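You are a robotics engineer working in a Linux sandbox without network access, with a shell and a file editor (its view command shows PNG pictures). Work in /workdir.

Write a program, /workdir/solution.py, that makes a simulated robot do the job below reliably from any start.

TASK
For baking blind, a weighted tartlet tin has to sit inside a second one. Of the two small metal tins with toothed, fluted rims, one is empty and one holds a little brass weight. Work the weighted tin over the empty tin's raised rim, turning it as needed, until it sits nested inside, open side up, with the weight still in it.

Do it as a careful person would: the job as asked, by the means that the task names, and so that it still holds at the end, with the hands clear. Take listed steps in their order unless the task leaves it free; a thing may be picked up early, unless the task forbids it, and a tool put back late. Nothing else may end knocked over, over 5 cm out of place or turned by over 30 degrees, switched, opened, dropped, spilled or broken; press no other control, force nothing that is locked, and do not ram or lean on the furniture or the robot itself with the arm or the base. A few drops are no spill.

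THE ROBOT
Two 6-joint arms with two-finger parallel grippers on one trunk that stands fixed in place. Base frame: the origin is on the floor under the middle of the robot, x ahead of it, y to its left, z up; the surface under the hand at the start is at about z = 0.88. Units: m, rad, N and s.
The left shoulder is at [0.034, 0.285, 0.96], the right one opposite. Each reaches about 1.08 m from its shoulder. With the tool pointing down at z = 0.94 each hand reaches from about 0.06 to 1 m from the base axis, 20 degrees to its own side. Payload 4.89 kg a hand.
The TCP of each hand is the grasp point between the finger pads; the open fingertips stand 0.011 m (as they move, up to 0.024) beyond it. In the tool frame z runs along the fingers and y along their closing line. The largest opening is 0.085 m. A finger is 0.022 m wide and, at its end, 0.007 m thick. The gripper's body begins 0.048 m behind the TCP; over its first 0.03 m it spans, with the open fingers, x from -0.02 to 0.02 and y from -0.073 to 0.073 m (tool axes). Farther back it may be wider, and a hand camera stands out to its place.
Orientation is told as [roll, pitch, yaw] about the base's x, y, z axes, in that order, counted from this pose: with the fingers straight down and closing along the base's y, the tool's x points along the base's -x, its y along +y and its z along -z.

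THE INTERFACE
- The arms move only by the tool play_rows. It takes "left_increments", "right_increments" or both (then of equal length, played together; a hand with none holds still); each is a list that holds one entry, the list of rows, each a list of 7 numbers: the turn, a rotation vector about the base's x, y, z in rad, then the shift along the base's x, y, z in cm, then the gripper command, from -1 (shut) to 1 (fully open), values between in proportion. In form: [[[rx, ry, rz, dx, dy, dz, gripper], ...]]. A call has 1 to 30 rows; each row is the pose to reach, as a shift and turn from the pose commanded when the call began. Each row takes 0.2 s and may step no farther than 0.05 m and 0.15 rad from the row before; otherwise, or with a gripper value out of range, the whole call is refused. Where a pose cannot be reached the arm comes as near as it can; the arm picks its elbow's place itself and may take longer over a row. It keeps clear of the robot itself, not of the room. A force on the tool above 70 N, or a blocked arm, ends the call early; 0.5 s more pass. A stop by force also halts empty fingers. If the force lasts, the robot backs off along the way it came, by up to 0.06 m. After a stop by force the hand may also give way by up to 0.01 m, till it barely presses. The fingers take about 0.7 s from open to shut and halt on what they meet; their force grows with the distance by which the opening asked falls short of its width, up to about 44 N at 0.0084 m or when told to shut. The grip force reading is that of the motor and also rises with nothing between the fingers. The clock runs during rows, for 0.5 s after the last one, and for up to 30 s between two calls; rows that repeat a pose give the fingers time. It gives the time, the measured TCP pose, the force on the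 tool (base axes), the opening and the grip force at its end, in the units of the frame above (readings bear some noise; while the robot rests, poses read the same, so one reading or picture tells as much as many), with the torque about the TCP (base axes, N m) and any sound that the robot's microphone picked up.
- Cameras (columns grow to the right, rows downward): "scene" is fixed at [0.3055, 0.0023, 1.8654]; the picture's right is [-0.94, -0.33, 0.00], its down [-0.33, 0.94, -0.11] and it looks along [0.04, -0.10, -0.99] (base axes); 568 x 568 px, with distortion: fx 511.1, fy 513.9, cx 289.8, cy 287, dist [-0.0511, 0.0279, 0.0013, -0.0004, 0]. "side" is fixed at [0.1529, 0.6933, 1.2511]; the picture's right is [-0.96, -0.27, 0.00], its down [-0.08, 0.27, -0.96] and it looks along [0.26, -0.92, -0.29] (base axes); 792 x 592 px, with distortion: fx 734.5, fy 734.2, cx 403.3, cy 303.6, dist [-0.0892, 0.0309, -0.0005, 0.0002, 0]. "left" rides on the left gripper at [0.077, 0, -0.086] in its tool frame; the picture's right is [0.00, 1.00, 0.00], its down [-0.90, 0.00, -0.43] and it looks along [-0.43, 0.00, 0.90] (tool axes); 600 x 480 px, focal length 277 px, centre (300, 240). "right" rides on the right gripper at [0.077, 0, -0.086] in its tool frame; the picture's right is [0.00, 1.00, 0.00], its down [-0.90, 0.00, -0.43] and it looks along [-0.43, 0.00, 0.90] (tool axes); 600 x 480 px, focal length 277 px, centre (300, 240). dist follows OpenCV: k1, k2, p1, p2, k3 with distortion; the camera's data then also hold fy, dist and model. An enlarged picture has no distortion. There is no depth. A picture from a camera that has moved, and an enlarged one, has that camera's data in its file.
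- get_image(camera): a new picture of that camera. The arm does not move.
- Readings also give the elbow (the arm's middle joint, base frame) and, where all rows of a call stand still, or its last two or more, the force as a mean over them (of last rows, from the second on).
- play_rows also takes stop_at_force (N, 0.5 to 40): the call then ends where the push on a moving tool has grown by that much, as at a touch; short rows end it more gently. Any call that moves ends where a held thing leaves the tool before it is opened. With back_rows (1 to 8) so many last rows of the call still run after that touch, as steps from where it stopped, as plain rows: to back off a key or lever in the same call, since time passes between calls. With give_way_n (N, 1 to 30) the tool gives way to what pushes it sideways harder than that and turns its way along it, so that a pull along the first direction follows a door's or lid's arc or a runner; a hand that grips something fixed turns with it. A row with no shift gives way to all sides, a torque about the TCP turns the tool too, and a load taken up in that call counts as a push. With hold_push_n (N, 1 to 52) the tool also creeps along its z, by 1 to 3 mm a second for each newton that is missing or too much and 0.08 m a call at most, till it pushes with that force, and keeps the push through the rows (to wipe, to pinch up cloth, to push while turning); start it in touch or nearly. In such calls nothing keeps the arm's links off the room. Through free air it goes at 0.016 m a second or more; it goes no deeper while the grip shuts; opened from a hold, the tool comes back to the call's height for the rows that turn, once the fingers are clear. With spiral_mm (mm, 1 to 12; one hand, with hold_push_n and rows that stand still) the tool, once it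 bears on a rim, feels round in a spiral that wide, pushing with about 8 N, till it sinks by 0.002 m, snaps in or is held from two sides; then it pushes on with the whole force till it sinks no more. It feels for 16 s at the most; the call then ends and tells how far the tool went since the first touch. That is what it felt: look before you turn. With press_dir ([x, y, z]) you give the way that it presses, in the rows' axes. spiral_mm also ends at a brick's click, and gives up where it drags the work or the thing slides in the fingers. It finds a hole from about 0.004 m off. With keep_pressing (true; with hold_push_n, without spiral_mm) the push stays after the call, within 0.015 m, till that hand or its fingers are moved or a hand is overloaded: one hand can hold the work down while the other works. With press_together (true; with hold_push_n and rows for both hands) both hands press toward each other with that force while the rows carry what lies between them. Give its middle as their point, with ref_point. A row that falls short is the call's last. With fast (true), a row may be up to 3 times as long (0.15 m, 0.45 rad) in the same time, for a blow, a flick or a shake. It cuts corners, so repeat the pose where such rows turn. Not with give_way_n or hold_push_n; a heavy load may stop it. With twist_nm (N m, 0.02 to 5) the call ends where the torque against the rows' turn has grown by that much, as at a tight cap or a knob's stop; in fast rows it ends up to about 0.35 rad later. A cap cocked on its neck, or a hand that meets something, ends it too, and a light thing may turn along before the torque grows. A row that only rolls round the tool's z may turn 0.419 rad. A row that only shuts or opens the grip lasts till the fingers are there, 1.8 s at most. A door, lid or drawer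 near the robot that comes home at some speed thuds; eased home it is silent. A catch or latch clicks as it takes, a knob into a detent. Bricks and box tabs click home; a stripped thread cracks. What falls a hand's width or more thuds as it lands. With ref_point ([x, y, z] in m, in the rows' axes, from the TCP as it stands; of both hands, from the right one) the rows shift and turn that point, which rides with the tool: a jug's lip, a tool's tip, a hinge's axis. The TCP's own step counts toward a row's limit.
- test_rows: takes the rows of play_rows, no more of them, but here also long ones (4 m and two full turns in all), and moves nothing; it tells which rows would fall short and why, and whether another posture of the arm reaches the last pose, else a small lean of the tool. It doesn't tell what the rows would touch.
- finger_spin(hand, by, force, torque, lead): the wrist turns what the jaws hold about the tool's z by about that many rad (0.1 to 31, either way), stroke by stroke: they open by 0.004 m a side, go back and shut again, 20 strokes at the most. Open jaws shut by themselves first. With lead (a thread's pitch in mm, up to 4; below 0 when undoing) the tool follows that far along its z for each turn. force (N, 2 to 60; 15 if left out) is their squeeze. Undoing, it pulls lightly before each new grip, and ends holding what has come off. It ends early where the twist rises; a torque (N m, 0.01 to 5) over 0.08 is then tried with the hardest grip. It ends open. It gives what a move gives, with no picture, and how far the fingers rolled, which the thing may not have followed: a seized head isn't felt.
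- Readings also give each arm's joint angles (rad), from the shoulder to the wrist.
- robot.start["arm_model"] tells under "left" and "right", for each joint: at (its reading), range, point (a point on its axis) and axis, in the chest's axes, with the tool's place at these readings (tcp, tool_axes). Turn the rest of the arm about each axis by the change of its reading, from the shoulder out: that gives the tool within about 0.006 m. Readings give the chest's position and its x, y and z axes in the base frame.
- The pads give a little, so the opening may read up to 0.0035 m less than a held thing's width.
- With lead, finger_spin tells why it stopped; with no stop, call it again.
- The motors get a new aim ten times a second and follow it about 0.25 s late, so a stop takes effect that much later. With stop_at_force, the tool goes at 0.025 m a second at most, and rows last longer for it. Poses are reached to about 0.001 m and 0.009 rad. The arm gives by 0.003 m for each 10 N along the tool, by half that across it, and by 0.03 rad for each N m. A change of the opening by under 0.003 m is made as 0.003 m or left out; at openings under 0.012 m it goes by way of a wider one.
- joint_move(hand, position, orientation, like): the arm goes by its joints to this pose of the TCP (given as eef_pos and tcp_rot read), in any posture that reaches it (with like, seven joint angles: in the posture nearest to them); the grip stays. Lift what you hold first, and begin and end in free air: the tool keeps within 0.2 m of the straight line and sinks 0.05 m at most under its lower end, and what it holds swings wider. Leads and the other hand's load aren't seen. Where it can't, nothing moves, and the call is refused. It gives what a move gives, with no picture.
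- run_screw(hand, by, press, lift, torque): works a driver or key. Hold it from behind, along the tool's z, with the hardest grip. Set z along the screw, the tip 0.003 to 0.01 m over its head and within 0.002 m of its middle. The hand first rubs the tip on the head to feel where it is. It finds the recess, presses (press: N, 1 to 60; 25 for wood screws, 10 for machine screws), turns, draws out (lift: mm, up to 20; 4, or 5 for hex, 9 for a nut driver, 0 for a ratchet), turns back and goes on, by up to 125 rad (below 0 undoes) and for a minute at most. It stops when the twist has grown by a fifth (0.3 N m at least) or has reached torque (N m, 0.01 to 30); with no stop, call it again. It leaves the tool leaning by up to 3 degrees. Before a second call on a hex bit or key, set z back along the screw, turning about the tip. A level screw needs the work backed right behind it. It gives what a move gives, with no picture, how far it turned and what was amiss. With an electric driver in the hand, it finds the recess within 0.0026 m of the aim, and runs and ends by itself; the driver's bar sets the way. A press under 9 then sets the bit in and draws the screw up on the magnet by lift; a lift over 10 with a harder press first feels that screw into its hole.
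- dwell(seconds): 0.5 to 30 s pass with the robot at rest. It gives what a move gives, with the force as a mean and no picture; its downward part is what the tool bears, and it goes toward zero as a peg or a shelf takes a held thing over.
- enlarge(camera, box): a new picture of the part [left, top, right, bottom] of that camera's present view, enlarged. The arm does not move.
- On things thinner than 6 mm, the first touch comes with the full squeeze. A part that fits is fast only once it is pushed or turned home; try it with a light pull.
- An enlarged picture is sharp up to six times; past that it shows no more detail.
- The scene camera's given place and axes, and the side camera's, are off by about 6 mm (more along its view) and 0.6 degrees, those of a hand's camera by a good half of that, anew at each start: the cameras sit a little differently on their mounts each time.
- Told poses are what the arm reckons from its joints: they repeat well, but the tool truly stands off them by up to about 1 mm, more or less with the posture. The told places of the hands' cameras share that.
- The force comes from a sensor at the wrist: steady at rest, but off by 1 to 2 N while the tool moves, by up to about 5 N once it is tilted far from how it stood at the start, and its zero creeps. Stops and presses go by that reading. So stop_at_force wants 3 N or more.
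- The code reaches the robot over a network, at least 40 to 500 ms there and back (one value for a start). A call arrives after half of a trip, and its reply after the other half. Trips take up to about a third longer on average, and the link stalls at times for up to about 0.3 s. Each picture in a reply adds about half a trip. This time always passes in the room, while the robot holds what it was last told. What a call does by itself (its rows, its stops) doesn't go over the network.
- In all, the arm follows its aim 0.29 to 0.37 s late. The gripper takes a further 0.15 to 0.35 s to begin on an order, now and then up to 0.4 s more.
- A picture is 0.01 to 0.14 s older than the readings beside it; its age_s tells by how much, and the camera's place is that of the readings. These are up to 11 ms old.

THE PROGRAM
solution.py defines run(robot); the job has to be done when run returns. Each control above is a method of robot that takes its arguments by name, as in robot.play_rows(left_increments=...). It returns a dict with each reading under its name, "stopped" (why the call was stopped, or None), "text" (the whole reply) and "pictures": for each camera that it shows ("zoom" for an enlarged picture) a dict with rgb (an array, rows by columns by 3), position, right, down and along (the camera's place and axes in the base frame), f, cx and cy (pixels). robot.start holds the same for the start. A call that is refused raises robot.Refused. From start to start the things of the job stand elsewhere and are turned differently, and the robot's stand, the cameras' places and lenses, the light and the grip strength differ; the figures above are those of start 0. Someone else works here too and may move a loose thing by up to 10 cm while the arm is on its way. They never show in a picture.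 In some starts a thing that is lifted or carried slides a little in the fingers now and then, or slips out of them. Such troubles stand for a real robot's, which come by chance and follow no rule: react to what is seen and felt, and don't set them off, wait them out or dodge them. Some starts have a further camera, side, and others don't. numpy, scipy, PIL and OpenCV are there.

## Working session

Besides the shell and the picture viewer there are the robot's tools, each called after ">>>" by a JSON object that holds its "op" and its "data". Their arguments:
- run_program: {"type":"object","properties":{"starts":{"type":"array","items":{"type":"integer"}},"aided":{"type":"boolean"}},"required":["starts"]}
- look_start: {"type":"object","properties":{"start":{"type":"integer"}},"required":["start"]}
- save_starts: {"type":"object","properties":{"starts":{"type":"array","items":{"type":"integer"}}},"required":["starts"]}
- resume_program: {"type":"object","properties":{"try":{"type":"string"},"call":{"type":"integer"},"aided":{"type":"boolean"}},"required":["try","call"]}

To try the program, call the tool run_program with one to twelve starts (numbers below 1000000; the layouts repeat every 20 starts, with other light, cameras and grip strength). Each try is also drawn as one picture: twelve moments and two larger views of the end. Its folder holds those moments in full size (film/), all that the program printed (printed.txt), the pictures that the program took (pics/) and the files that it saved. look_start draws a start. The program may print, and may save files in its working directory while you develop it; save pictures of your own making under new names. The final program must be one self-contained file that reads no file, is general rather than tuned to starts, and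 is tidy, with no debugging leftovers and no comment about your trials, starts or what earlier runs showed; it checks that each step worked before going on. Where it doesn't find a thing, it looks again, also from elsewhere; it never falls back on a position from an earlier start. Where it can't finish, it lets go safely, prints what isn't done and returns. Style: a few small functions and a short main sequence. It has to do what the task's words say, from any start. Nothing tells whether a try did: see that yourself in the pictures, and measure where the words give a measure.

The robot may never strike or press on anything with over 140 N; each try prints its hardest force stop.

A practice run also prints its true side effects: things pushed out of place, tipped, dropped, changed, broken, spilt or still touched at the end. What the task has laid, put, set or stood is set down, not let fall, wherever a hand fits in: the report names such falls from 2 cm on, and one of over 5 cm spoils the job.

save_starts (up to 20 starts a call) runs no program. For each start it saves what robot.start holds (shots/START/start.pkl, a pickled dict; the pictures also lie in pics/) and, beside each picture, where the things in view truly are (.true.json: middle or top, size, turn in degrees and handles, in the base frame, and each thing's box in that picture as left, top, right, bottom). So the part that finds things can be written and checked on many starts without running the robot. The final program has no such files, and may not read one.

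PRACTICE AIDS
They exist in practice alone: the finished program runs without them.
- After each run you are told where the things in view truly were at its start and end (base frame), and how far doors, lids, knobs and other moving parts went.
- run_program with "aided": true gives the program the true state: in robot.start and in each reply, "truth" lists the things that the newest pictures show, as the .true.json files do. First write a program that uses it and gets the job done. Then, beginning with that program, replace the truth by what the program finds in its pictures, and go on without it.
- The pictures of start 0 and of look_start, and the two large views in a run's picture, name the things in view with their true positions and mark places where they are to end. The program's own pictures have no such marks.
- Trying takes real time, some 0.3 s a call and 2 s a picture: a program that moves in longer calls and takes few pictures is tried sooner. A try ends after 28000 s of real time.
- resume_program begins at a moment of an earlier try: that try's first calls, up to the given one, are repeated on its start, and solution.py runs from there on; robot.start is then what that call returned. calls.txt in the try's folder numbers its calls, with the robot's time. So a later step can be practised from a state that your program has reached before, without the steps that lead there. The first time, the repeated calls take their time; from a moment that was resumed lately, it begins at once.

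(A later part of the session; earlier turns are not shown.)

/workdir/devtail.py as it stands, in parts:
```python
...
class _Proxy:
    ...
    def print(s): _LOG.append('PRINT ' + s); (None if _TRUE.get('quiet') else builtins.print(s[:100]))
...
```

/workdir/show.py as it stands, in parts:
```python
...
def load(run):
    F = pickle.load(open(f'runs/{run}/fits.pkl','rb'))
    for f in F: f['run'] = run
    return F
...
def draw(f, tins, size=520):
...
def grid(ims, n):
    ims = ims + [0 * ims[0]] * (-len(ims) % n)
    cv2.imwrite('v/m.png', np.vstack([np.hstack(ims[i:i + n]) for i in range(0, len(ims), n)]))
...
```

>>> {"op": "run_program", "data": {"starts": [32,33,34,35,36,38,39,261,277,281,297,301]}}

```text
start 32: the program ran to its end; ended at 117 s after 60 calls; force stops 0; side effects: none; picture: runs/020_start32/film.png
truly, at the start (base frame, m): fluted tartlet tin middle [0.4, 0.15, 0.889], turned 120.0 degrees; fluted tartlet tin middle [0.318, -0.142, 0.889], turned 39.0 degrees; pudding basin middle [0.63, -0.14, 0.908], turned 90.0 degrees; dial middle [0.62, -0.4, 0.928], turned to 0.0 degrees (shut 0.0, open 355.0); apple middle [0.633, 0.144, 0.909], turned 91.0 degrees; lettuce leaf middle [0.638, 0.339, 0.912], turned 145.0 degrees; twenty gram weight middle [0.4, 0.15, 0.893], turned 90.0 degrees; kitchen timer middle [0.62, -0.4, 0.897], turned -90.0 degrees; lettuce leaf middle [0.658, 0.349, 0.905], turned 120.0 degrees; salad bowl middle [0.66, 0.35, 0.91], turned 90.0 degrees; lettuce leaf middle [0.66, 0.35, 0.893], turned 90.0 degrees; onion middle [0.636, 0.016, 0.91], turned 90.0 degrees; rice jug middle [0.758, -0.38, 0.925], turned -180.0 degrees; five hundred gram weight middle [0.8, -0.17, 0.906], turned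 -90.0 degrees; two hundred gram weight middle [0.8, -0.108, 0.899], turned -90.0 degrees; sponge middle [0.565, 0.52, 0.895]
truly, at the end (base frame, m): fluted tartlet tin middle [0.318, -0.143, 0.9], turned 129.0 degrees; fluted tartlet tin middle [0.318, -0.143, 0.889], turned 39.0 degrees; dial middle [0.62, -0.4, 0.928], turned to 0.0 degrees (shut 0.0, open 355.0); kitchen timer middle [0.62, -0.4, 0.897], turned -90.0 degrees; lettuce leaf middle [0.638, 0.339, 0.912], turned 145.0 degrees; lettuce leaf middle [0.658, 0.349, 0.905], turned 120.0 degrees; salad bowl middle [0.66, 0.35, 0.91], turned 90.0 degrees; lettuce leaf middle [0.66, 0.35, 0.893], turned 90.0 degrees; nutcracker lever middle [0.67, -0.7, 1.122], turned to -95.0 degrees (shut -95.0, open 3.0); rice jug middle [0.758, -0.38, 0.925], turned -180.0 degrees; twenty gram weight middle [0.318, -0.143, 0.904], turned 99.0 degrees; apple middle [0.633, 0.144, 0.909], turned 91.0 degrees; pudding basin middle [0.63, -0.14, 0.908], turned 90.0 degrees
truly, parts that move: dial turns from 0 (shut) to 355 (open) degrees: 0 at the start, 0 to 0 on the way, 0 at the end; churn crank turns from 0 (shut) to 360 (open) degrees: -0.1 at the start, -0.1 to -0.1 on the way, -0.1 at the end; nutcracker lever turns from -95 (shut) to 3 (open) degrees: -95 at the start, -95 to -95 on the way, -95 at the end

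start 33: the program ran to its end; ended at 109 s after 62 calls; force stops 0; side effects: none; picture: runs/020_start33/film.png
truly, at the start (base frame, m): fluted tartlet tin middle [0.4, 0.15, 0.889], turned 120.0 degrees; fluted tartlet tin middle [0.318, -0.16, 0.889], turned 120.0 degrees; pudding basin middle [0.63, -0.14, 0.908], turned 90.0 degrees; dial middle [0.62, -0.4, 0.928], turned to 0.0 degrees (shut 0.0, open 355.0); apple middle [0.633, 0.144, 0.909], turned 91.0 degrees; kitchen timer middle [0.62, -0.4, 0.897], turned -90.0 degrees; twenty gram weight middle [0.4, 0.15, 0.893], turned 90.0 degrees; lettuce leaf middle [0.638, 0.339, 0.912], turned 145.0 degrees; lettuce leaf middle [0.658, 0.349, 0.905], turned 120.0 degrees; salad bowl middle [0.66, 0.35, 0.91], turned 90.0 degrees; lettuce leaf middle [0.66, 0.35, 0.893], turned 90.0 degrees; onion middle [0.636, 0.016, 0.91], turned 90.0 degrees; rice jug middle [0.758, -0.38, 0.925], turned -180.0 degrees; five hundred gram weight middle [0.8, -0.17, 0.906], turned -90.0 degrees; two hundred gram weight middle [0.8, -0.108, 0.899], turned -90.0 degrees; sponge middle [0.565, 0.52, 0.895]
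truly, at the end (base frame, m): fluted tartlet tin middle [0.318, -0.16, 0.9], turned 120.0 degrees; fluted tartlet tin middle [0.318, -0.16, 0.889], turned 120.0 degrees; dial middle [0.62, -0.4, 0.928], turned to 0.0 degrees (shut 0.0, open 355.0); sponge middle [0.565, 0.52, 0.895]; kitchen timer middle [0.62, -0.4, 0.897], turned -90.0 degrees; lettuce leaf middle [0.638, 0.339, 0.912], turned 145.0 degrees; lettuce leaf middle [0.658, 0.349, 0.905], turned 120.0 degrees; salad bowl middle [0.66, 0.35, 0.91], turned 90.0 degrees; lettuce leaf middle [0.66, 0.35, 0.893], turned 90.0 degrees; nutcracker lever middle [0.67, -0.7, 1.122], turned to -95.0 degrees (shut -95.0, open 3.0); churn crank middle [0.699, 0.621, 0.99], turned to -0.1 degrees (shut 0.0, open 360.0); twenty gram weight middle [0.318, -0.16, 0.904], turned 90.0 degrees; rice jug middle [0.758, -0.38, 0.925], turned -180.0 degrees; butter churn middle [0.701, 0.63, 0.98], turned -90.0 degrees; apple middle [0.633, 0.144, 0.909], turned 91.0 degrees; pudding basin middle [0.63, -0.14, 0.908], turned 90.0 degrees
truly, parts that move: dial turns from 0 (shut) to 355 (open) degrees: 0 at the start, 0 to 0 on the way, 0 at the end; churn crank turns from 0 (shut) to 360 (open) degrees: -0.1 at the start, -0.1 to -0.1 on the way, -0.1 at the end; nutcracker lever turns from -95 (shut) to 3 (open) degrees: -95 at the start, -95 to -95 on the way, -95 at the end

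start 34: the program ran to its end; ended at 115 s after 61 calls; force stops 0; side effects: none; picture: runs/020_start34/film.png
truly, at the start (base frame, m): fluted tartlet tin middle [0.4, 0.15, 0.889], turned 120.0 degrees; fluted tartlet tin middle [0.472, -0.161, 0.889], turned 110.0 degrees; pudding basin middle [0.63, -0.14, 0.908], turned 90.0 degrees; apple middle [0.633, 0.144, 0.909], turned 91.0 degrees; dial middle [0.62, -0.4, 0.928], turned to 0.0 degrees (shut 0.0, open 355.0); lettuce leaf middle [0.638, 0.339, 0.912], turned 145.0 degrees; twenty gram weight middle [0.4, 0.15, 0.893], turned 90.0 degrees; onion middle [0.636, 0.016, 0.91], turned 90.0 degrees; kitchen timer middle [0.62, -0.4, 0.897], turned -90.0 degrees; lettuce leaf middle [0.658, 0.349, 0.905], turned 120.0 degrees; salad bowl middle [0.66, 0.35, 0.91], turned 90.0 degrees; lettuce leaf middle [0.66, 0.35, 0.893], turned 90.0 degrees; five hundred gram weight middle [0.8, -0.17, 0.906], turned -90.0 degrees; two hundred gram weight middle [0.8, -0.108, 0.899], turned -90.0 degrees; rice jug middle [0.758, -0.38, 0.925], turned -180.0 degrees; hundred gram weight middle [0.8, -0.046, 0.895], turned -90.0 degrees
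truly, at the end (base frame, m): fluted tartlet tin middle [0.472, -0.161, 0.9], turned 110.0 degrees; fluted tartlet tin middle [0.472, -0.161, 0.889], turned 110.0 degrees; dial middle [0.62, -0.4, 0.928], turned to 0.0 degrees (shut 0.0, open 355.0); sponge middle [0.565, 0.52, 0.895]; kitchen timer middle [0.62, -0.4, 0.897], turned -90.0 degrees; lettuce leaf middle [0.638, 0.339, 0.912], turned 145.0 degrees; lettuce leaf middle [0.658, 0.349, 0.905], turned 120.0 degrees; salad bowl middle [0.66, 0.35, 0.91], turned 90.0 degrees; lettuce leaf middle [0.66, 0.35, 0.893], turned 90.0 degrees; nutcracker lever middle [0.67, -0.7, 1.122], turned to -95.0 degrees (shut -95.0, open 3.0); churn crank middle [0.699, 0.621, 0.99], turned to -0.1 degrees (shut 0.0, open 360.0); twenty gram weight middle [0.472, -0.161, 0.904], turned 79.0 degrees; rice jug middle [0.758, -0.38, 0.925], turned -180.0 degrees; butter churn middle [0.701, 0.63, 0.98], turned -90.0 degrees; apple middle [0.633, 0.144, 0.909], turned 91.0 degrees; pudding basin middle [0.63, -0.14, 0.908], turned 90.0 degrees
truly, parts that move: dial turns from 0 (shut) to 355 (open) degrees: 0 at the start, 0 to 0 on the way, 0 at the end; churn crank turns from 0 (shut) to 360 (open) degrees: -0.1 at the start, -0.1 to -0.1 on the way, -0.1 at the end; nutcracker lever turns from -95 (shut) to 3 (open) degrees: -95 at the start, -95 to -95 on the way, -95 at the end

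start 35: the program ran to its end; ended at 89 s after 59 calls; force stops 0; side effects: none; picture: runs/020_start35/film.png
truly, at the start (base frame, m): fluted tartlet tin middle [0.4, 0.15, 0.889], turned 120.0 degrees; fluted tartlet tin middle [0.463, -0.001, 0.889], turned 126.0 degrees; lettuce leaf middle [0.638, 0.339, 0.912], turned 145.0 degrees; lettuce leaf middle [0.658, 0.349, 0.905], turned 120.0 degrees; salad bowl middle [0.66, 0.35, 0.91], turned 90.0 degrees; lettuce leaf middle [0.66, 0.35, 0.893], turned 90.0 degrees; apple middle [0.633, 0.144, 0.909], turned 91.0 degrees; sponge middle [0.565, 0.52, 0.895]; pudding basin middle [0.63, -0.14, 0.908], turned 90.0 degrees; onion middle [0.636, 0.016, 0.91], turned 90.0 degrees; twenty gram weight middle [0.4, 0.15, 0.893], turned 90.0 degrees; churn crank middle [0.699, 0.621, 0.99], turned to -0.1 degrees (shut 0.0, open 360.0); butter churn middle [0.701, 0.63, 0.98], turned -90.0 degrees; salad spinner lid middle [0.957, 0.34, 1.01], turned to -0.0 degrees (shut 0.0, open 100.0); dial middle [0.62, -0.4, 0.928], turned to 0.0 degrees (shut 0.0, open 355.0); salad spinner crank middle [0.96, 0.165, 1.08], turned to 0.0 degrees (shut 0.0, open 360.0)
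truly, at the end (base frame, m): fluted tartlet tin middle [0.462, -0.001, 0.9], turned 126.0 degrees; fluted tartlet tin middle [0.463, -0.001, 0.889], turned 126.0 degrees; dial middle [0.62, -0.4, 0.928], turned to 0.0 degrees (shut 0.0, open 355.0); sponge middle [0.565, 0.52, 0.895]; kitchen timer middle [0.62, -0.4, 0.897], turned -90.0 degrees; lettuce leaf middle [0.638, 0.339, 0.912], turned 145.0 degrees; lettuce leaf middle [0.658, 0.349, 0.905], turned 120.0 degrees; salad bowl middle [0.66, 0.35, 0.91], turned 90.0 degrees; nutcracker lever middle [0.67, -0.7, 1.122], turned to -95.0 degrees (shut -95.0, open 3.0); rice jug middle [0.758, -0.38, 0.925], turned -180.0 degrees; apple middle [0.633, 0.144, 0.909], turned 91.0 degrees; pudding basin middle [0.63, -0.14, 0.908], turned 90.0 degrees
truly, parts that move: churn crank turns from 0 (shut) to 360 (open) degrees: -0.1 at the start, -0.1 to -0.1 on the way, -0.1 at the end; salad spinner lid turns from 0 (shut) to 100 (open) degrees: -0 at the start, -0 to -0 on the way, -0 at the end; dial turns from 0 (shut) to 355 (open) degrees: 0 at the start, 0 to 0 on the way, 0 at the end; salad spinner crank turns from 0 (shut) to 360 (open) degrees: 0 at the start, 0 to 0 on the way, 0 at the end; nutcracker lever turns from -95 (shut) to 3 (open) degrees: -95 at the start, -95 to -95 on the way, -95 at the end

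start 36: the program ran to its end; ended at 116 s after 58 calls; force stops 0; side effects: none; picture: runs/020_start36/film.png
truly, at the start (base frame, m): fluted tartlet tin middle [0.4, 0.15, 0.889], turned 120.0 degrees; fluted tartlet tin middle [0.464, -0.142, 0.889], turned 107.0 degrees; apple middle [0.633, 0.144, 0.909], turned 91.0 degrees; dial middle [0.62, -0.4, 0.928], turned to 0.0 degrees (shut 0.0, open 355.0); pudding basin middle [0.63, -0.14, 0.908], turned 90.0 degrees; twenty gram weight middle [0.4, 0.15, 0.893], turned 90.0 degrees; lettuce leaf middle [0.638, 0.339, 0.912], turned 145.0 degrees; kitchen timer middle [0.62, -0.4, 0.897], turned -90.0 degrees; lettuce leaf middle [0.658, 0.349, 0.905], turned 120.0 degrees; salad bowl middle [0.66, 0.35, 0.91], turned 90.0 degrees; onion middle [0.636, 0.016, 0.91], turned 90.0 degrees; lettuce leaf middle [0.66, 0.35, 0.893], turned 90.0 degrees; rice jug middle [0.758, -0.38, 0.925], turned -180.0 degrees; five hundred gram weight middle [0.8, -0.17, 0.906], turned -90.0 degrees; two hundred gram weight middle [0.8, -0.108, 0.899], turned -90.0 degrees; sponge middle [0.565, 0.52, 0.895]
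truly, at the end (base frame, m): fluted tartlet tin middle [0.464, -0.142, 0.9], turned 108.0 degrees; fluted tartlet tin middle [0.464, -0.142, 0.889], turned 107.0 degrees; dial middle [0.62, -0.4, 0.928], turned to 0.0 degrees (shut 0.0, open 355.0); sponge middle [0.565, 0.52, 0.895]; kitchen timer middle [0.62, -0.4, 0.897], turned -90.0 degrees; lettuce leaf middle [0.638, 0.339, 0.912], turned 145.0 degrees; lettuce leaf middle [0.658, 0.349, 0.905], turned 120.0 degrees; salad bowl middle [0.66, 0.35, 0.91], turned 90.0 degrees; lettuce leaf middle [0.66, 0.35, 0.893], turned 90.0 degrees; nutcracker lever middle [0.67, -0.7, 1.122], turned to -95.0 degrees (shut -95.0, open 3.0); churn crank middle [0.699, 0.621, 0.99], turned to -0.1 degrees (shut 0.0, open 360.0); twenty gram weight middle [0.464, -0.142, 0.904], turned 78.0 degrees; rice jug middle [0.758, -0.38, 0.925], turned -180.0 degrees; butter churn middle [0.701, 0.63, 0.98], turned -90.0 degrees; apple middle [0.633, 0.144, 0.909], turned 91.0 degrees; pudding basin middle [0.63, -0.14, 0.908], turned 90.0 degrees
truly, parts that move: dial turns from 0 (shut) to 355 (open) degrees: 0 at the start, 0 to 0 on the way, 0 at the end; nutcracker lever turns from -95 (shut) to 3 (open) degrees: -95 at the start, -95 to -95 on the way, -95 at the end; churn crank turns from 0 (shut) to 360 (open) degrees: -0.1 at the start, -0.1 to -0.1 on the way, -0.1 at the end

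start 38: the program ran to its end; ended at 178 s after 88 calls; force stops 0; side effects: none; picture: runs/020_start38/film.png
truly, at the start (base frame, m): fluted tartlet tin middle [0.4, 0.15, 0.889], turned 120.0 degrees; fluted tartlet tin middle [0.478, -0.095, 0.889], turned 2.0 degrees; apple middle [0.633, 0.144, 0.909], turned 91.0 degrees; pudding basin middle [0.63, -0.14, 0.908], turned 90.0 degrees; lettuce leaf middle [0.638, 0.339, 0.912], turned 145.0 degrees; lettuce leaf middle [0.658, 0.349, 0.905], turned 120.0 degrees; salad bowl middle [0.66, 0.35, 0.91], turned 90.0 degrees; lettuce leaf middle [0.66, 0.35, 0.893], turned 90.0 degrees; twenty gram weight middle [0.4, 0.15, 0.893], turned 90.0 degrees; onion middle [0.636, 0.016, 0.91], turned 90.0 degrees; dial middle [0.62, -0.4, 0.928], turned to 0.0 degrees (shut 0.0, open 355.0); kitchen timer middle [0.62, -0.4, 0.897], turned -90.0 degrees; five hundred gram weight middle [0.8, -0.17, 0.906], turned -90.0 degrees; two hundred gram weight middle [0.8, -0.108, 0.899], turned -90.0 degrees; sponge middle [0.565, 0.52, 0.895]; hundred gram weight middle [0.8, -0.046, 0.895], turned -90.0 degrees
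truly, at the end (base frame, m): fluted tartlet tin middle [0.478, -0.095, 0.9], turned 122.0 degrees; fluted tartlet tin middle [0.478, -0.095, 0.889], turned 2.0 degrees; dial middle [0.62, -0.4, 0.928], turned to 0.0 degrees (shut 0.0, open 355.0); sponge middle [0.565, 0.52, 0.895]; kitchen timer middle [0.62, -0.4, 0.897], turned -90.0 degrees; lettuce leaf middle [0.638, 0.339, 0.912], turned 145.0 degrees; lettuce leaf middle [0.658, 0.349, 0.905], turned 120.0 degrees; salad bowl middle [0.66, 0.35, 0.91], turned 90.0 degrees; lettuce leaf middle [0.66, 0.35, 0.893], turned 90.0 degrees; nutcracker lever middle [0.67, -0.7, 1.122], turned to -95.0 degrees (shut -95.0, open 3.0); churn crank middle [0.699, 0.621, 0.99], turned to -0.1 degrees (shut 0.0, open 360.0); rice jug middle [0.758, -0.38, 0.925], turned -180.0 degrees; butter churn middle [0.701, 0.63, 0.98], turned -90.0 degrees; apple middle [0.633, 0.144, 0.909], turned 91.0 degrees; twenty gram weight middle [0.479, -0.095, 0.904], turned 91.0 degrees; pudding basin middle [0.63, -0.14, 0.908], turned 90.0 degrees
truly, parts that move: dial turns from 0 (shut) to 355 (open) degrees: 0 at the start, 0 to 0 on the way, 0 at the end; churn crank turns from 0 (shut) to 360 (open) degrees: -0.1 at the start, -0.1 to -0.1 on the way, -0.1 at the end; nutcracker lever turns from -95 (shut) to 3 (open) degrees: -95 at the start, -95 to -95 on the way, -95 at the end

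start 39: the program ran to its end; ended at 99 s after 58 calls; force stops 0; side effects: none; picture: runs/020_start39/film.png
truly, at the start (base frame, m): fluted tartlet tin middle [0.4, 0.1, 0.889], turned 120.0 degrees; fluted tartlet tin middle [0.453, -0.054, 0.889], turned -112.0 degrees; pudding basin middle [0.63, -0.19, 0.908], turned 90.0 degrees; lettuce leaf middle [0.638, 0.289, 0.912], turned 145.0 degrees; lettuce leaf middle [0.658, 0.299, 0.905], turned 120.0 degrees; salad bowl middle [0.66, 0.3, 0.91], turned 90.0 degrees; lettuce leaf middle [0.66, 0.3, 0.893], turned 90.0 degrees; onion middle [0.636, -0.034, 0.91], turned 90.0 degrees; sponge middle [0.565, 0.47, 0.895]; apple middle [0.633, 0.094, 0.909], turned 91.0 degrees; dial middle [0.62, -0.45, 0.928], turned to 0.0 degrees (shut 0.0, open 355.0); five hundred gram weight middle [0.8, -0.22, 0.906], turned -90.0 degrees; kitchen timer middle [0.62, -0.45, 0.897], turned -90.0 degrees; two hundred gram weight middle [0.8, -0.158, 0.899], turned -90.0 degrees; churn crank middle [0.699, 0.571, 0.99], turned to -0.1 degrees (shut 0.0, open 360.0); twenty gram weight middle [0.4, 0.1, 0.893], turned 90.0 degrees
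truly, at the end (base frame, m): fluted tartlet tin middle [0.453, -0.054, 0.9], turned 128.0 degrees; fluted tartlet tin middle [0.453, -0.054, 0.889], turned -112.0 degrees; dial middle [0.62, -0.45, 0.928], turned to 0.0 degrees (shut 0.0, open 355.0); sponge middle [0.565, 0.47, 0.895]; kitchen timer middle [0.62, -0.45, 0.897], turned -90.0 degrees; churn crank middle [0.699, 0.571, 0.99], turned to -0.1 degrees (shut 0.0, open 360.0); lettuce leaf middle [0.638, 0.289, 0.912], turned 145.0 degrees; lettuce leaf middle [0.658, 0.299, 0.905], turned 120.0 degrees; salad bowl middle [0.66, 0.3, 0.91], turned 90.0 degrees; lettuce leaf middle [0.66, 0.3, 0.893], turned 90.0 degrees; butter churn middle [0.701, 0.58, 0.98], turned -90.0 degrees; pudding basin middle [0.63, -0.19, 0.908], turned 90.0 degrees; nutcracker lever middle [0.67, -0.75, 1.122], turned to -95.0 degrees (shut -95.0, open 3.0); rice jug middle [0.758, -0.43, 0.925], turned -180.0 degrees; coffee mill crank middle [0.67, 0.79, 1.113], turned to -0.0 degrees (shut 0.0, open 360.0)
truly, parts that move: dial turns from 0 (shut) to 355 (open) degrees: 0 at the start, 0 to 0 on the way, 0 at the end; churn crank turns from 0 (shut) to 360 (open) degrees: -0.1 at the start, -0.1 to -0.1 on the way, -0.1 at the end; coffee mill crank turns from 0 (shut) to 360 (open) degrees: -0 at the start, -0 to -0 on the way, -0 at the end; nutcracker lever turns from -95 (shut) to 3 (open) degrees: -95 at the start, -95 to -95 on the way, -95 at the end

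start 261: the program ran to its end; ended at 281 s after 153 calls; force stops 0; side effects: weight tipped; picture: runs/020_start261/film.png
truly, at the start (base frame, m): fluted tartlet tin middle [0.884, 0.035, 0.889], turned 165.0 degrees; fluted tartlet tin middle [0.947, -0.033, 0.889], turned -149.0 degrees; sponge middle [0.739, 0.414, 0.895]
truly, at the end (base frame, m): fluted tartlet tin middle [0.921, -0.095, 0.9], turned 151.0 degrees; fluted tartlet tin middle [0.921, -0.095, 0.889], turned -149.0 degrees; coffee mill crank middle [0.587, 0.714, 1.113], turned to -0.0 degrees (shut 0.0, open 360.0); churn crank middle [0.762, 0.58, 0.99], turned to -0.1 degrees (shut 0.0, open 360.0); sponge middle [0.739, 0.414, 0.895]; coffee mill drawer middle [0.528, 0.74, 0.92], slid to 0.0 (shut 0.0, open 0.078); coffee mill middle [0.546, 0.758, 0.985], turned -45.0 degrees; butter churn middle [0.757, 0.587, 0.98], turned -45.0 degrees
truly, parts that move: coffee mill crank turns from 0 (shut) to 360 (open) degrees: -0 at the start, -0 to -0 on the way, -0 at the end; churn crank turns from 0 (shut) to 360 (open) degrees: -0.1 at the start, -0.1 to -0.1 on the way, -0.1 at the end; coffee mill drawer slides from 0 (shut) to 78 (open) mm: 0 at the start, 0 to 0 on the way, 0 at the end

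start 277: the program ran to its end; ended at 139 s after 74 calls; force stops 0; side effects: none; picture: runs/020_start277/film.png
truly, at the start (base frame, m): fluted tartlet tin middle [0.813, 0.106, 0.889], turned 165.0 degrees; fluted tartlet tin middle [0.943, -0.124, 0.889], turned -34.0 degrees
truly, at the end (base frame, m): fluted tartlet tin middle [0.942, -0.124, 0.9], turned 147.0 degrees; fluted tartlet tin middle [0.942, -0.124, 0.889], turned -33.0 degrees; sponge middle [0.668, 0.484, 0.895]; coffee mill crank middle [0.516, 0.785, 1.113], turned to -0.0 degrees (shut 0.0, open 360.0); churn crank middle [0.692, 0.651, 0.99], turned to -0.1 degrees (shut 0.0, open 360.0); butter churn middle [0.686, 0.658, 0.98], turned -45.0 degrees
truly, parts that move: coffee mill crank turns from 0 (shut) to 360 (open) degrees: -0 at the start, -0 to -0 on the way, -0 at the end; churn crank turns from 0 (shut) to 360 (open) degrees: -0.1 at the start, -0.1 to -0.1 on the way, -0.1 at the end; dial turns from 0 (shut) to 355 (open) degrees: 0 at the start, 0 to 0 on the way, 0 at the end

start 281: the program ran to its end; ended at 120 s after 73 calls; force stops 0; side effects: none; picture: runs/020_start281/film.png
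truly, at the start (base frame, m): fluted tartlet tin middle [0.884, 0.035, 0.889], turned 165.0 degrees; fluted tartlet tin middle [0.947, -0.033, 0.889], turned -149.0 degrees; sponge middle [0.739, 0.414, 0.895]; twenty gram weight middle [0.884, 0.035, 0.893], turned 135.0 degrees
truly, at the end (base frame, m): fluted tartlet tin middle [0.947, -0.033, 0.9], turned 152.0 degrees; fluted tartlet tin middle [0.947, -0.033, 0.889], turned -149.0 degrees; coffee mill crank middle [0.587, 0.714, 1.113], turned to -0.0 degrees (shut 0.0, open 360.0); churn crank middle [0.762, 0.58, 0.99], turned to -0.1 degrees (shut 0.0, open 360.0); sponge middle [0.739, 0.414, 0.895]; coffee mill drawer middle [0.528, 0.74, 0.92], slid to 0.0 (shut 0.0, open 0.078); coffee mill middle [0.546, 0.758, 0.985], turned -45.0 degrees; butter churn middle [0.757, 0.587, 0.98], turned -45.0 degrees
truly, parts that move: coffee mill crank turns from 0 (shut) to 360 (open) degrees: -0 at the start, -0 to -0 on the way, -0 at the end; churn crank turns from 0 (shut) to 360 (open) degrees: -0.1 at the start, -0.1 to -0.1 on the way, -0.1 at the end; coffee mill drawer slides from 0 (shut) to 78 (open) mm: 0 at the start, 0 to 0 on the way, 0 at the end

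start 297: the program ran to its end; ended at 110 s after 69 calls; force stops 0; side effects: none; picture: runs/020_start297/film.png
truly, at the start (base frame, m): fluted tartlet tin middle [0.813, 0.106, 0.889], turned 165.0 degrees; fluted tartlet tin middle [0.943, -0.124, 0.889], turned -34.0 degrees; sponge middle [0.668, 0.484, 0.895]
truly, at the end (base frame, m): fluted tartlet tin middle [0.942, -0.124, 0.9], turned 147.0 degrees; fluted tartlet tin middle [0.942, -0.124, 0.889], turned -33.0 degrees; sponge middle [0.668, 0.484, 0.895]; churn crank middle [0.692, 0.651, 0.99], turned to -0.1 degrees (shut 0.0, open 360.0); butter churn middle [0.686, 0.658, 0.98], turned -45.0 degrees
truly, parts that move: churn crank turns from 0 (shut) to 360 (open) degrees: -0.1 at the start, -0.1 to -0.1 on the way, -0.1 at the end; dial turns from 0 (shut) to 355 (open) degrees: 0 at the start, 0 to 0 on the way, 0 at the end

start 301: the program ran to its end; ended at 116 s after 73 calls; force stops 0; side effects: none; picture: runs/020_start301/film.png
truly, at the start (base frame, m): fluted tartlet tin middle [0.884, 0.035, 0.889], turned 165.0 degrees; fluted tartlet tin middle [0.947, -0.033, 0.889], turned -149.0 degrees; sponge middle [0.739, 0.414, 0.895]; churn crank middle [0.762, 0.58, 0.99], turned to -0.1 degrees (shut 0.0, open 360.0); lettuce leaf middle [0.919, 0.338, 0.912], turned -170.0 degrees; butter churn middle [0.757, 0.587, 0.98], turned -45.0 degrees; lettuce leaf middle [0.925, 0.359, 0.905], turned 165.0 degrees; salad bowl middle [0.926, 0.361, 0.91], turned 135.0 degrees; coffee mill crank middle [0.587, 0.714, 1.113], turned to -0.0 degrees (shut 0.0, open 360.0); lettuce leaf middle [0.926, 0.361, 0.893], turned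 135.0 degrees
truly, at the end (base frame, m): fluted tartlet tin middle [0.946, -0.034, 0.9], turned 151.0 degrees; fluted tartlet tin middle [0.946, -0.034, 0.889], turned -149.0 degrees; coffee mill crank middle [0.587, 0.714, 1.113], turned to -0.0 degrees (shut 0.0, open 360.0); churn crank middle [0.762, 0.58, 0.99], turned to -0.1 degrees (shut 0.0, open 360.0); sponge middle [0.739, 0.414, 0.895]; coffee mill drawer middle [0.528, 0.74, 0.92], slid to 0.0 (shut 0.0, open 0.078); coffee mill middle [0.546, 0.758, 0.985], turned -45.0 degrees; butter churn middle [0.757, 0.587, 0.98], turned -45.0 degrees
truly, parts that move: churn crank turns from 0 (shut) to 360 (open) degrees: -0.1 at the start, -0.1 to -0.1 on the way, -0.1 at the end; coffee mill crank turns from 0 (shut) to 360 (open) degrees: -0 at the start, -0 to -0 on the way, -0 at the end; coffee mill drawer slides from 0 (shut) to 78 (open) mm: 0 at the start, 0 to 0 on the way, 0 at the end
```

```bash
cd /workdir && grep -v -E 'get_image|enlarge|test_rows' runs/020_start261/log.txt | sed -E 's/ +/ /g; s/\[ /[/g; s/ \]/]/g; s/\.( |\])/\1/g' | grep -v -E ' fit | slid' | cut -c1-115 | head -100; grep -E 'PRINT|left the' runs/020_start38/log.txt | cut -c1-140
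```

```text
1 r t2.8 [0.4499, -0.4201, 1.1727] r[0 -0 0] Fz0.1 g0.0763/0.0 
2 l t5.4 [0.4494, 0.4196, 1.1734] r[-0 0 0] Fz0.6 g0.0763/0.0 
 fine [954 -32.8 900.1] ph1.7 t[-0.3 -0.7]
 fine [891.4 35.6 902.2] ph15.2 t[-2.1 -3.1]
 fine [953.9 -32.8 900.8] ph1.7 t[0 0]
 hand right lean 25 heading 23 short 0
16 r t25.4 [0.8893, 0.035, 0.9816] r[-0 -25 23] Fz-0.2 g0.0763/0.1 
 fine [877.7 32.5 901.8] ph15.0 t[-0.2 -0.1]
19 r t32.0 [0.8769, 0.0307, 0.9875] r[0 -25 53] Fz0.2 g0.0763/0.0 
 fine [880.2 29.3 901.9] ph14.9 t[-0.2 0.1]
22 r t38.5 [0.8806, 0.0016, 0.9818] r[23 -28 14] Fz-0.4 g0.0763/0.1 
 fine [877.8 30.4 901] ph14.8 t[-0.2 0.1]
25 r t44.5 [0.875, 0.0332, 0.9874] r[0 -25 -6] Fz0.1 g0.0763/0.1 
 fine [877.2 36.1 901.7] ph15.1 t[-0 -0.2]
28 r t50.7 [0.8584, 0.0549, 0.9815] r[-23 -28 33] Fz0.1 g0.0763/0.1 
 fine [876.8 33.8 900.8] ph14.7 t[-0.1 -0.3]
 calib [4.6 -0.1 -7.8] misfit 0.4 [884.7 35.2 896.7] ph14.7 t[-0.1 -0.3]
31 r t56.8 [0.9516, -0.0336, 0.9816] r[0 -25 23] Fz0.3 g0.0763/0.0 
 fine [947.6 -33.1 896.8] ph0.9 t[0 0]
34 r t61.4 [0.8828, 0.0345, 0.9822] r[-0 -25 23] Fz-0.1 g0.0763/0.0 
 stance lean 25 yaw 15 best 23
36 r t63.6 [0.8829, 0.0348, 0.9474] r[0 -25 14] Fz0.5 g0.0763/0.1 
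 fine [884.6 35.3 896.1] ph14.8 t[-0.2 -0.2]
39 r t69.4 [0.8824, 0.0341, 0.9204] r[0 -25 14] Fz0.6 g0.0763/0.1 
40 r t72.4 [0.8827, 0.0348, 0.9097] r[0 -25 14] Fz0.1 g0.0763/0.0 stop 
41 r t74.3 [0.8826, 0.0347, 0.9099] r[0 -25 14] Fz0.1 g0.0661/17.8 
42 r t76.2 [0.8826, 0.0347, 0.9099] r[0 -25 14] Fz-0.3 g0.0766/0.1 
43 r t78.3 [0.8826, 0.0348, 0.9461] r[0 -25 14] Fz-0.3 g0.0766/0.0 
 stance lean 25 yaw 45 best 23
45 r t81.2 [0.8828, 0.0339, 0.9465] r[-0 -25 45] Fz-0.3 g0.0766/0.0 
 fine [884.6 35.1 896.2] ph14.6 t[-0.2 -0.1]
48 r t87.0 [0.8832, 0.0335, 0.9207] r[-0 -25 45] Fz0.5 g0.0766/0.1 
49 r t90.0 [0.8833, 0.0336, 0.91] r[-0 -25 45] Fz-0.1 g0.0766/0.0 stop 
50 r t91.8 [0.8833, 0.0336, 0.9101] r[-0 -25 45] Fz-0.3 g0.0637/0.1 
51 r t93.3 [0.8824, 0.034, 0.9112] r[-0 -25 45] Fz-0.3 g0.0637/0.1 
52 r t95.0 [0.8824, 0.0339, 0.9113] r[-0 -25 45] Fz0.0 g0.057/19.0 
53 r t96.7 [0.8821, 0.0338, 0.9167] r[-0 -25 45] Fz-0.9 g0.057/19.5 
54 r t98.7 [0.8882, 0.0276, 0.9166] r[-0 -25 31] Fz-0.7 g0.057/19.5 
55 r t100.6 [0.8879, 0.0273, 0.9342] r[-0 -25 31] Fz-0.9 g0.057/19.1 
 fine [890.3 28.8 918.9] ph2.1 t[-0.3 -0.2]
58 r t107.8 [0.931, -0.0184, 0.9328] r[0 -25 30] Fz-0.4 g0.0511/0.0 row 7 (right hand): the held thing left the too
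59 r t109.7 [0.9311, -0.0187, 0.9328] r[0 -25 30] Fz-0.5 g0.0759/0.0 
60 r t111.6 [0.9312, -0.019, 0.9677] r[0 -25 30] Fz0.0 g0.0759/0.0 
61 r t113.9 [0.8587, -0.0792, 1.0957] r[0 -25 30] Fz0.0 g0.0759/0.1 
62 r t118.4 [0.4495, -0.4193, 1.1732] r[-0 -0 0] Fz-0.7 g0.0759/0.2 
PRINT Trouble: stopped in row 7 (right hand): the held thing left the tool; the commanded pose is now the measured 
63 l t120.0 [0.4498, 0.4198, 1.1731] r[0 0 0] Fz-0.3 g0.0763/0.0 
64 r t121.5 [0.4504, -0.4204, 1.1726] r[0 0 0] Fz-0.1 g0.0759/0.0 
 fine [927.7 5.5 903.1] ph0.1 t[-0.3 0.8]
 fine [928.4 -93 901.7] ph0.9 t[0 0]
 hand right lean 20 heading 26 short 0
78 r t141.9 [0.9262, 0.0048, 0.9815] r[-0 -20 26] Fz0.4 g0.0759/0.0 
 fine [920.9 5 896.8] ph29.9 t[-0.1 -0.3]
81 r t147.1 [0.9266, -0.0944, 0.9814] r[0 -20 26] Fz-0.1 g0.0759/0.1 
 fine [921.8 -94.1 896.6] ph1.0 t[0 0]
84 r t151.3 [0.9197, 0.0044, 0.9818] r[0 -20 26] Fz0.1 g0.0759/0.1 
 stance lean 20 yaw 30 best 26
86 r t153.3 [0.9193, 0.0042, 0.9472] r[0 -20 30] Fz0.6 g0.0759/0.0 
 fine [920.8 4.9 896.5] ph0.1 t[-0.4 -0.1]
89 r t159.1 [0.9192, 0.0042, 0.9206] r[0 -20 30] Fz0.9 g0.0759/0.1 
90 r t162.0 [0.919, 0.0031, 0.9105] r[0 -20 30] Fz-0.2 g0.0759/0.1 stop 
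91 r t163.8 [0.9191, 0.0031, 0.9107] r[0 -20 30] Fz0.0 g0.0633/0.0 
92 r t165.3 [0.9196, 0.0046, 0.9108] r[0 -20 30] Fz-0.2 g0.0633/0.1 
93 r t167.0 [0.9196, 0.0045, 0.911] r[0 -20 30] Fz-0.2 g0.057/19.3 
94 r t168.7 [0.9197, 0.0047, 0.9161] r[0 -20 30] Fz-0.2 g0.057/19.1 
95 r t170.4 [0.9194, -0.0099, 0.9162] r[-0 -20 31] Fz-0.3 g0.057/19.3 
96 r t172.6 [0.9197, -0.0098, 0.9337] r[-0 -20 31] Fz-0.3 g0.0511/0.5 row 4 (right hand): the held thing left the t
97 r t174.3 [0.9197, -0.0099, 0.9335] r[-0 -20 31] Fz-0.1 g0.0759/0.1 
98 r t176.2 [0.9198, -0.0097, 0.9685] r[-0 -20 31] Fz-0.3 g0.0763/0.1 
99 r t178.6 [0.8486, -0.0718, 1.0957] r[-0 -20 31] Fz0.3 g0.0763/0.0 
100 r t183.1 [0.4499, -0.4194, 1.1719] r[0 0 0] Fz0.3 g0.0759/0.0 
PRINT Trouble: stopped in row 4 (right hand): the held thing left the tool; the commanded pose is now the measured 
101 l t184.6 [0.4507, 0.4203, 1.1728] r[0 0 0] Fz0.1 g0.0763/0.1 
102 r t186.2 [0.4505, -0.4202, 1.1733] r[-0 0 0] Fz0.3 g0.0759/0.1 
 fine [935.2 -3.2 901] ph2.0 t[0.2 -2.3]
 fine [928.4 -93 901.9] ph0.8 t[0 0]
 hand right lean 25 heading 25 short 0
117 r t206.4 [0.9327, -0.0038, 0.9815] r[0 -25 25] Fz0.2 g0.0759/0.2 
 fine [928.5 -3.8 896.8] ph1.9 t[-0.2 -0.1]
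120 r t212.7 [0.9272, -0.0952, 0.9816] r[-0 -25 26] Fz0.2 g0.0759/0.1 
 fine [921.8 -94 896.5] ph0.7 t[0 0]
123 r t217.3 [0.9259, -0.0045, 0.9822] r[-0 -25 26] Fz0.0 g0.0759/0.1 
 stance lean 25 yaw 32 best 25
125 r t219.3 [0.9271, -0.005, 0.9472] r[-0 -25 32] Fz0.8 g0.0759/0.0 
 fine [928.3 -3.7 896.5] ph1.9 t[-0.2 -0.1]
128 r t225.2 [0.9264, -0.005, 0.9219] r[-0 -25 32] Fz0.3 g0.0759/0.0 
129 r t228.2 [0.9262, -0.0039, 0.9095] r[-0 -25 32] Fz0.2 g0.0759/0.1 stop 
130 r t229.9 [0.9262, -0.0039, 0.9095] r[-0 -25 32] Fz0.1 g0.0633/0.0 
131 r t231.4 [0.9269, -0.0057, 0.9125] r[-0 -25 32] Fz-0.1 g0.0633/0.2 
132 r t233.2 [0.9269, -0.0056, 0.9127] r[-0 -25 32] Fz0.1 g0.057/19.6 
133 r t234.9 [0.927, -0.0053, 0.9169] r[-0 -25 32] Fz-0.1 g0.057/19.5 
134 r t236.4 [0.9264, -0.0103, 0.9176] r[0 -25 30] Fz-1.0 g0.057/19.3 
135 r t238.3 [0.9263, -0.0102, 0.933] r[0 -25 30] Fz-0.7 g0.057/19.4 
 fine [928.5 -9 916.5] ph29.8 t[0.1 -0.5]
138 r t245.2 [0.9198, -0.0951, 0.9351] r[0 -24 32] Fz-0.8 g0.057/19.2 
 fine [922.1 -93.8 918.4] ph0.9 t[0.1 -0.1]
 fine [922.1 -94.1 896] ph0.8 t[0 0]
143 r t254.8 [0.9198, -0.0949, 0.9321] r[0 -24 32] Fz-0.5 g0.057/19.7 
144 r t258.2 [0.9197, -0.0955, 0.9234] r[0 -24 32] Fz0.6 g0.057/19.4 stop row 13 (right hand): the force on the too
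 touch [0.1 0 -0.5]
38 r t76.6 [0.3998, 0.1496, 0.9167] r[-0.  0. -1.] Fz0.2 g0.0508/0.0  row 3 (right hand): the held thing left the tool;
PRINT Trouble: stopped in row 3 (right hand): the held thing left the tool; the commanded pose is now the measured one
PRINT Done: the weighted tin sits nested in the empty one.
```

View /workdir/runs/020_start261/film.png

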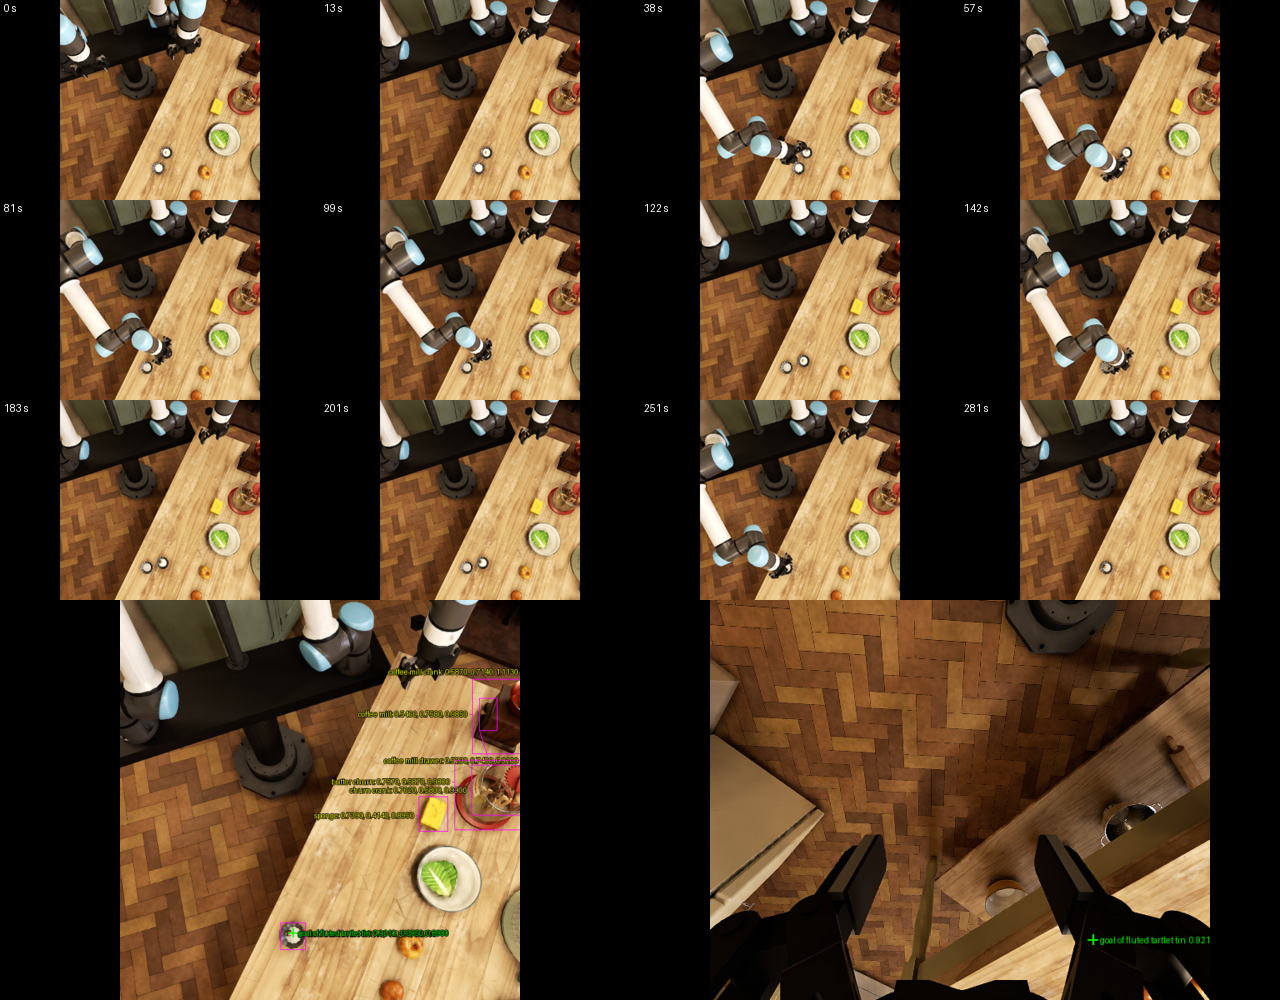

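```bash
cd /workdir && python3 - <<'EOF'
from show import *
import json,glob
F=load('020_start261'); print([f['n'] for f in F])
ims=[draw([f for f in F if f['n']==n][0],[],400) for n in (47,88,127)]
for run,lo in (('019_start3',(190,340,470)),('019_start177',(280,420,470))):
    G=[f for f in load(run) if f['pic']['position'][2]<1.06 and ' s0.9' in f['line'] and 'cov0' in f['line']]
    ims+=[draw([f for f in G if f['n']>n][0],[],400) for n in lo]
grid(ims,3)
for f in glob.glob('shots/0/pics/*.true.json')[:1]:
    T=json.load(open(f)); T=T['things'] if isinstance(T,dict) else T
    print([t for t in T if 'twenty' in t['name']])
print([t for t in pickle.load(open('runs/019_start3/fits.pkl','rb'))[0]['truth']][:1])
EOF
grep -h -A14 twenty shots/*/pics/*.true.json | tr -d ' \n' | grep -o '"name":"twenty[^}]*' | head -1
```

```text
[4, 5, 7, 8, 18, 21, 24, 27, 30, 33, 38, 47, 57, 66, 68, 69, 70, 71, 72, 80, 83, 88, 104, 106, 107, 108, 109, 119, 122, 127, 137, 140, 142, 149]
[{'name': 'twenty gram weight', 'centre': [0.35, 0.1, 0.893], 'size': [0.016, 0.015, 0.018], 'yaw': 90.0, 'tilt': 0, 'foot_top_z': [0.884, 0.902], 'handles': [[0.35, 0.1, 0.892]], 'box': [364, 463, 382, 484]}]
[{'name': 'fluted tartlet tin', 'centre': [0.4, 0.15, 0.889], 'size': [0.066, 0.057, 0.018], 'yaw': 120.0, 'tilt': 0, 'foot_top_z': [0.88, 0.898]}]
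"name":"twentygramweight","centre":[0.35,0.1,0.893],"size":[0.016,0.015,0.018],"yaw":90.0,"tilt":0,"foot_top_z":[0.884,0.902],"handles":[[0.35,0.1,0.892]],"box":[207,0,224,20]
```

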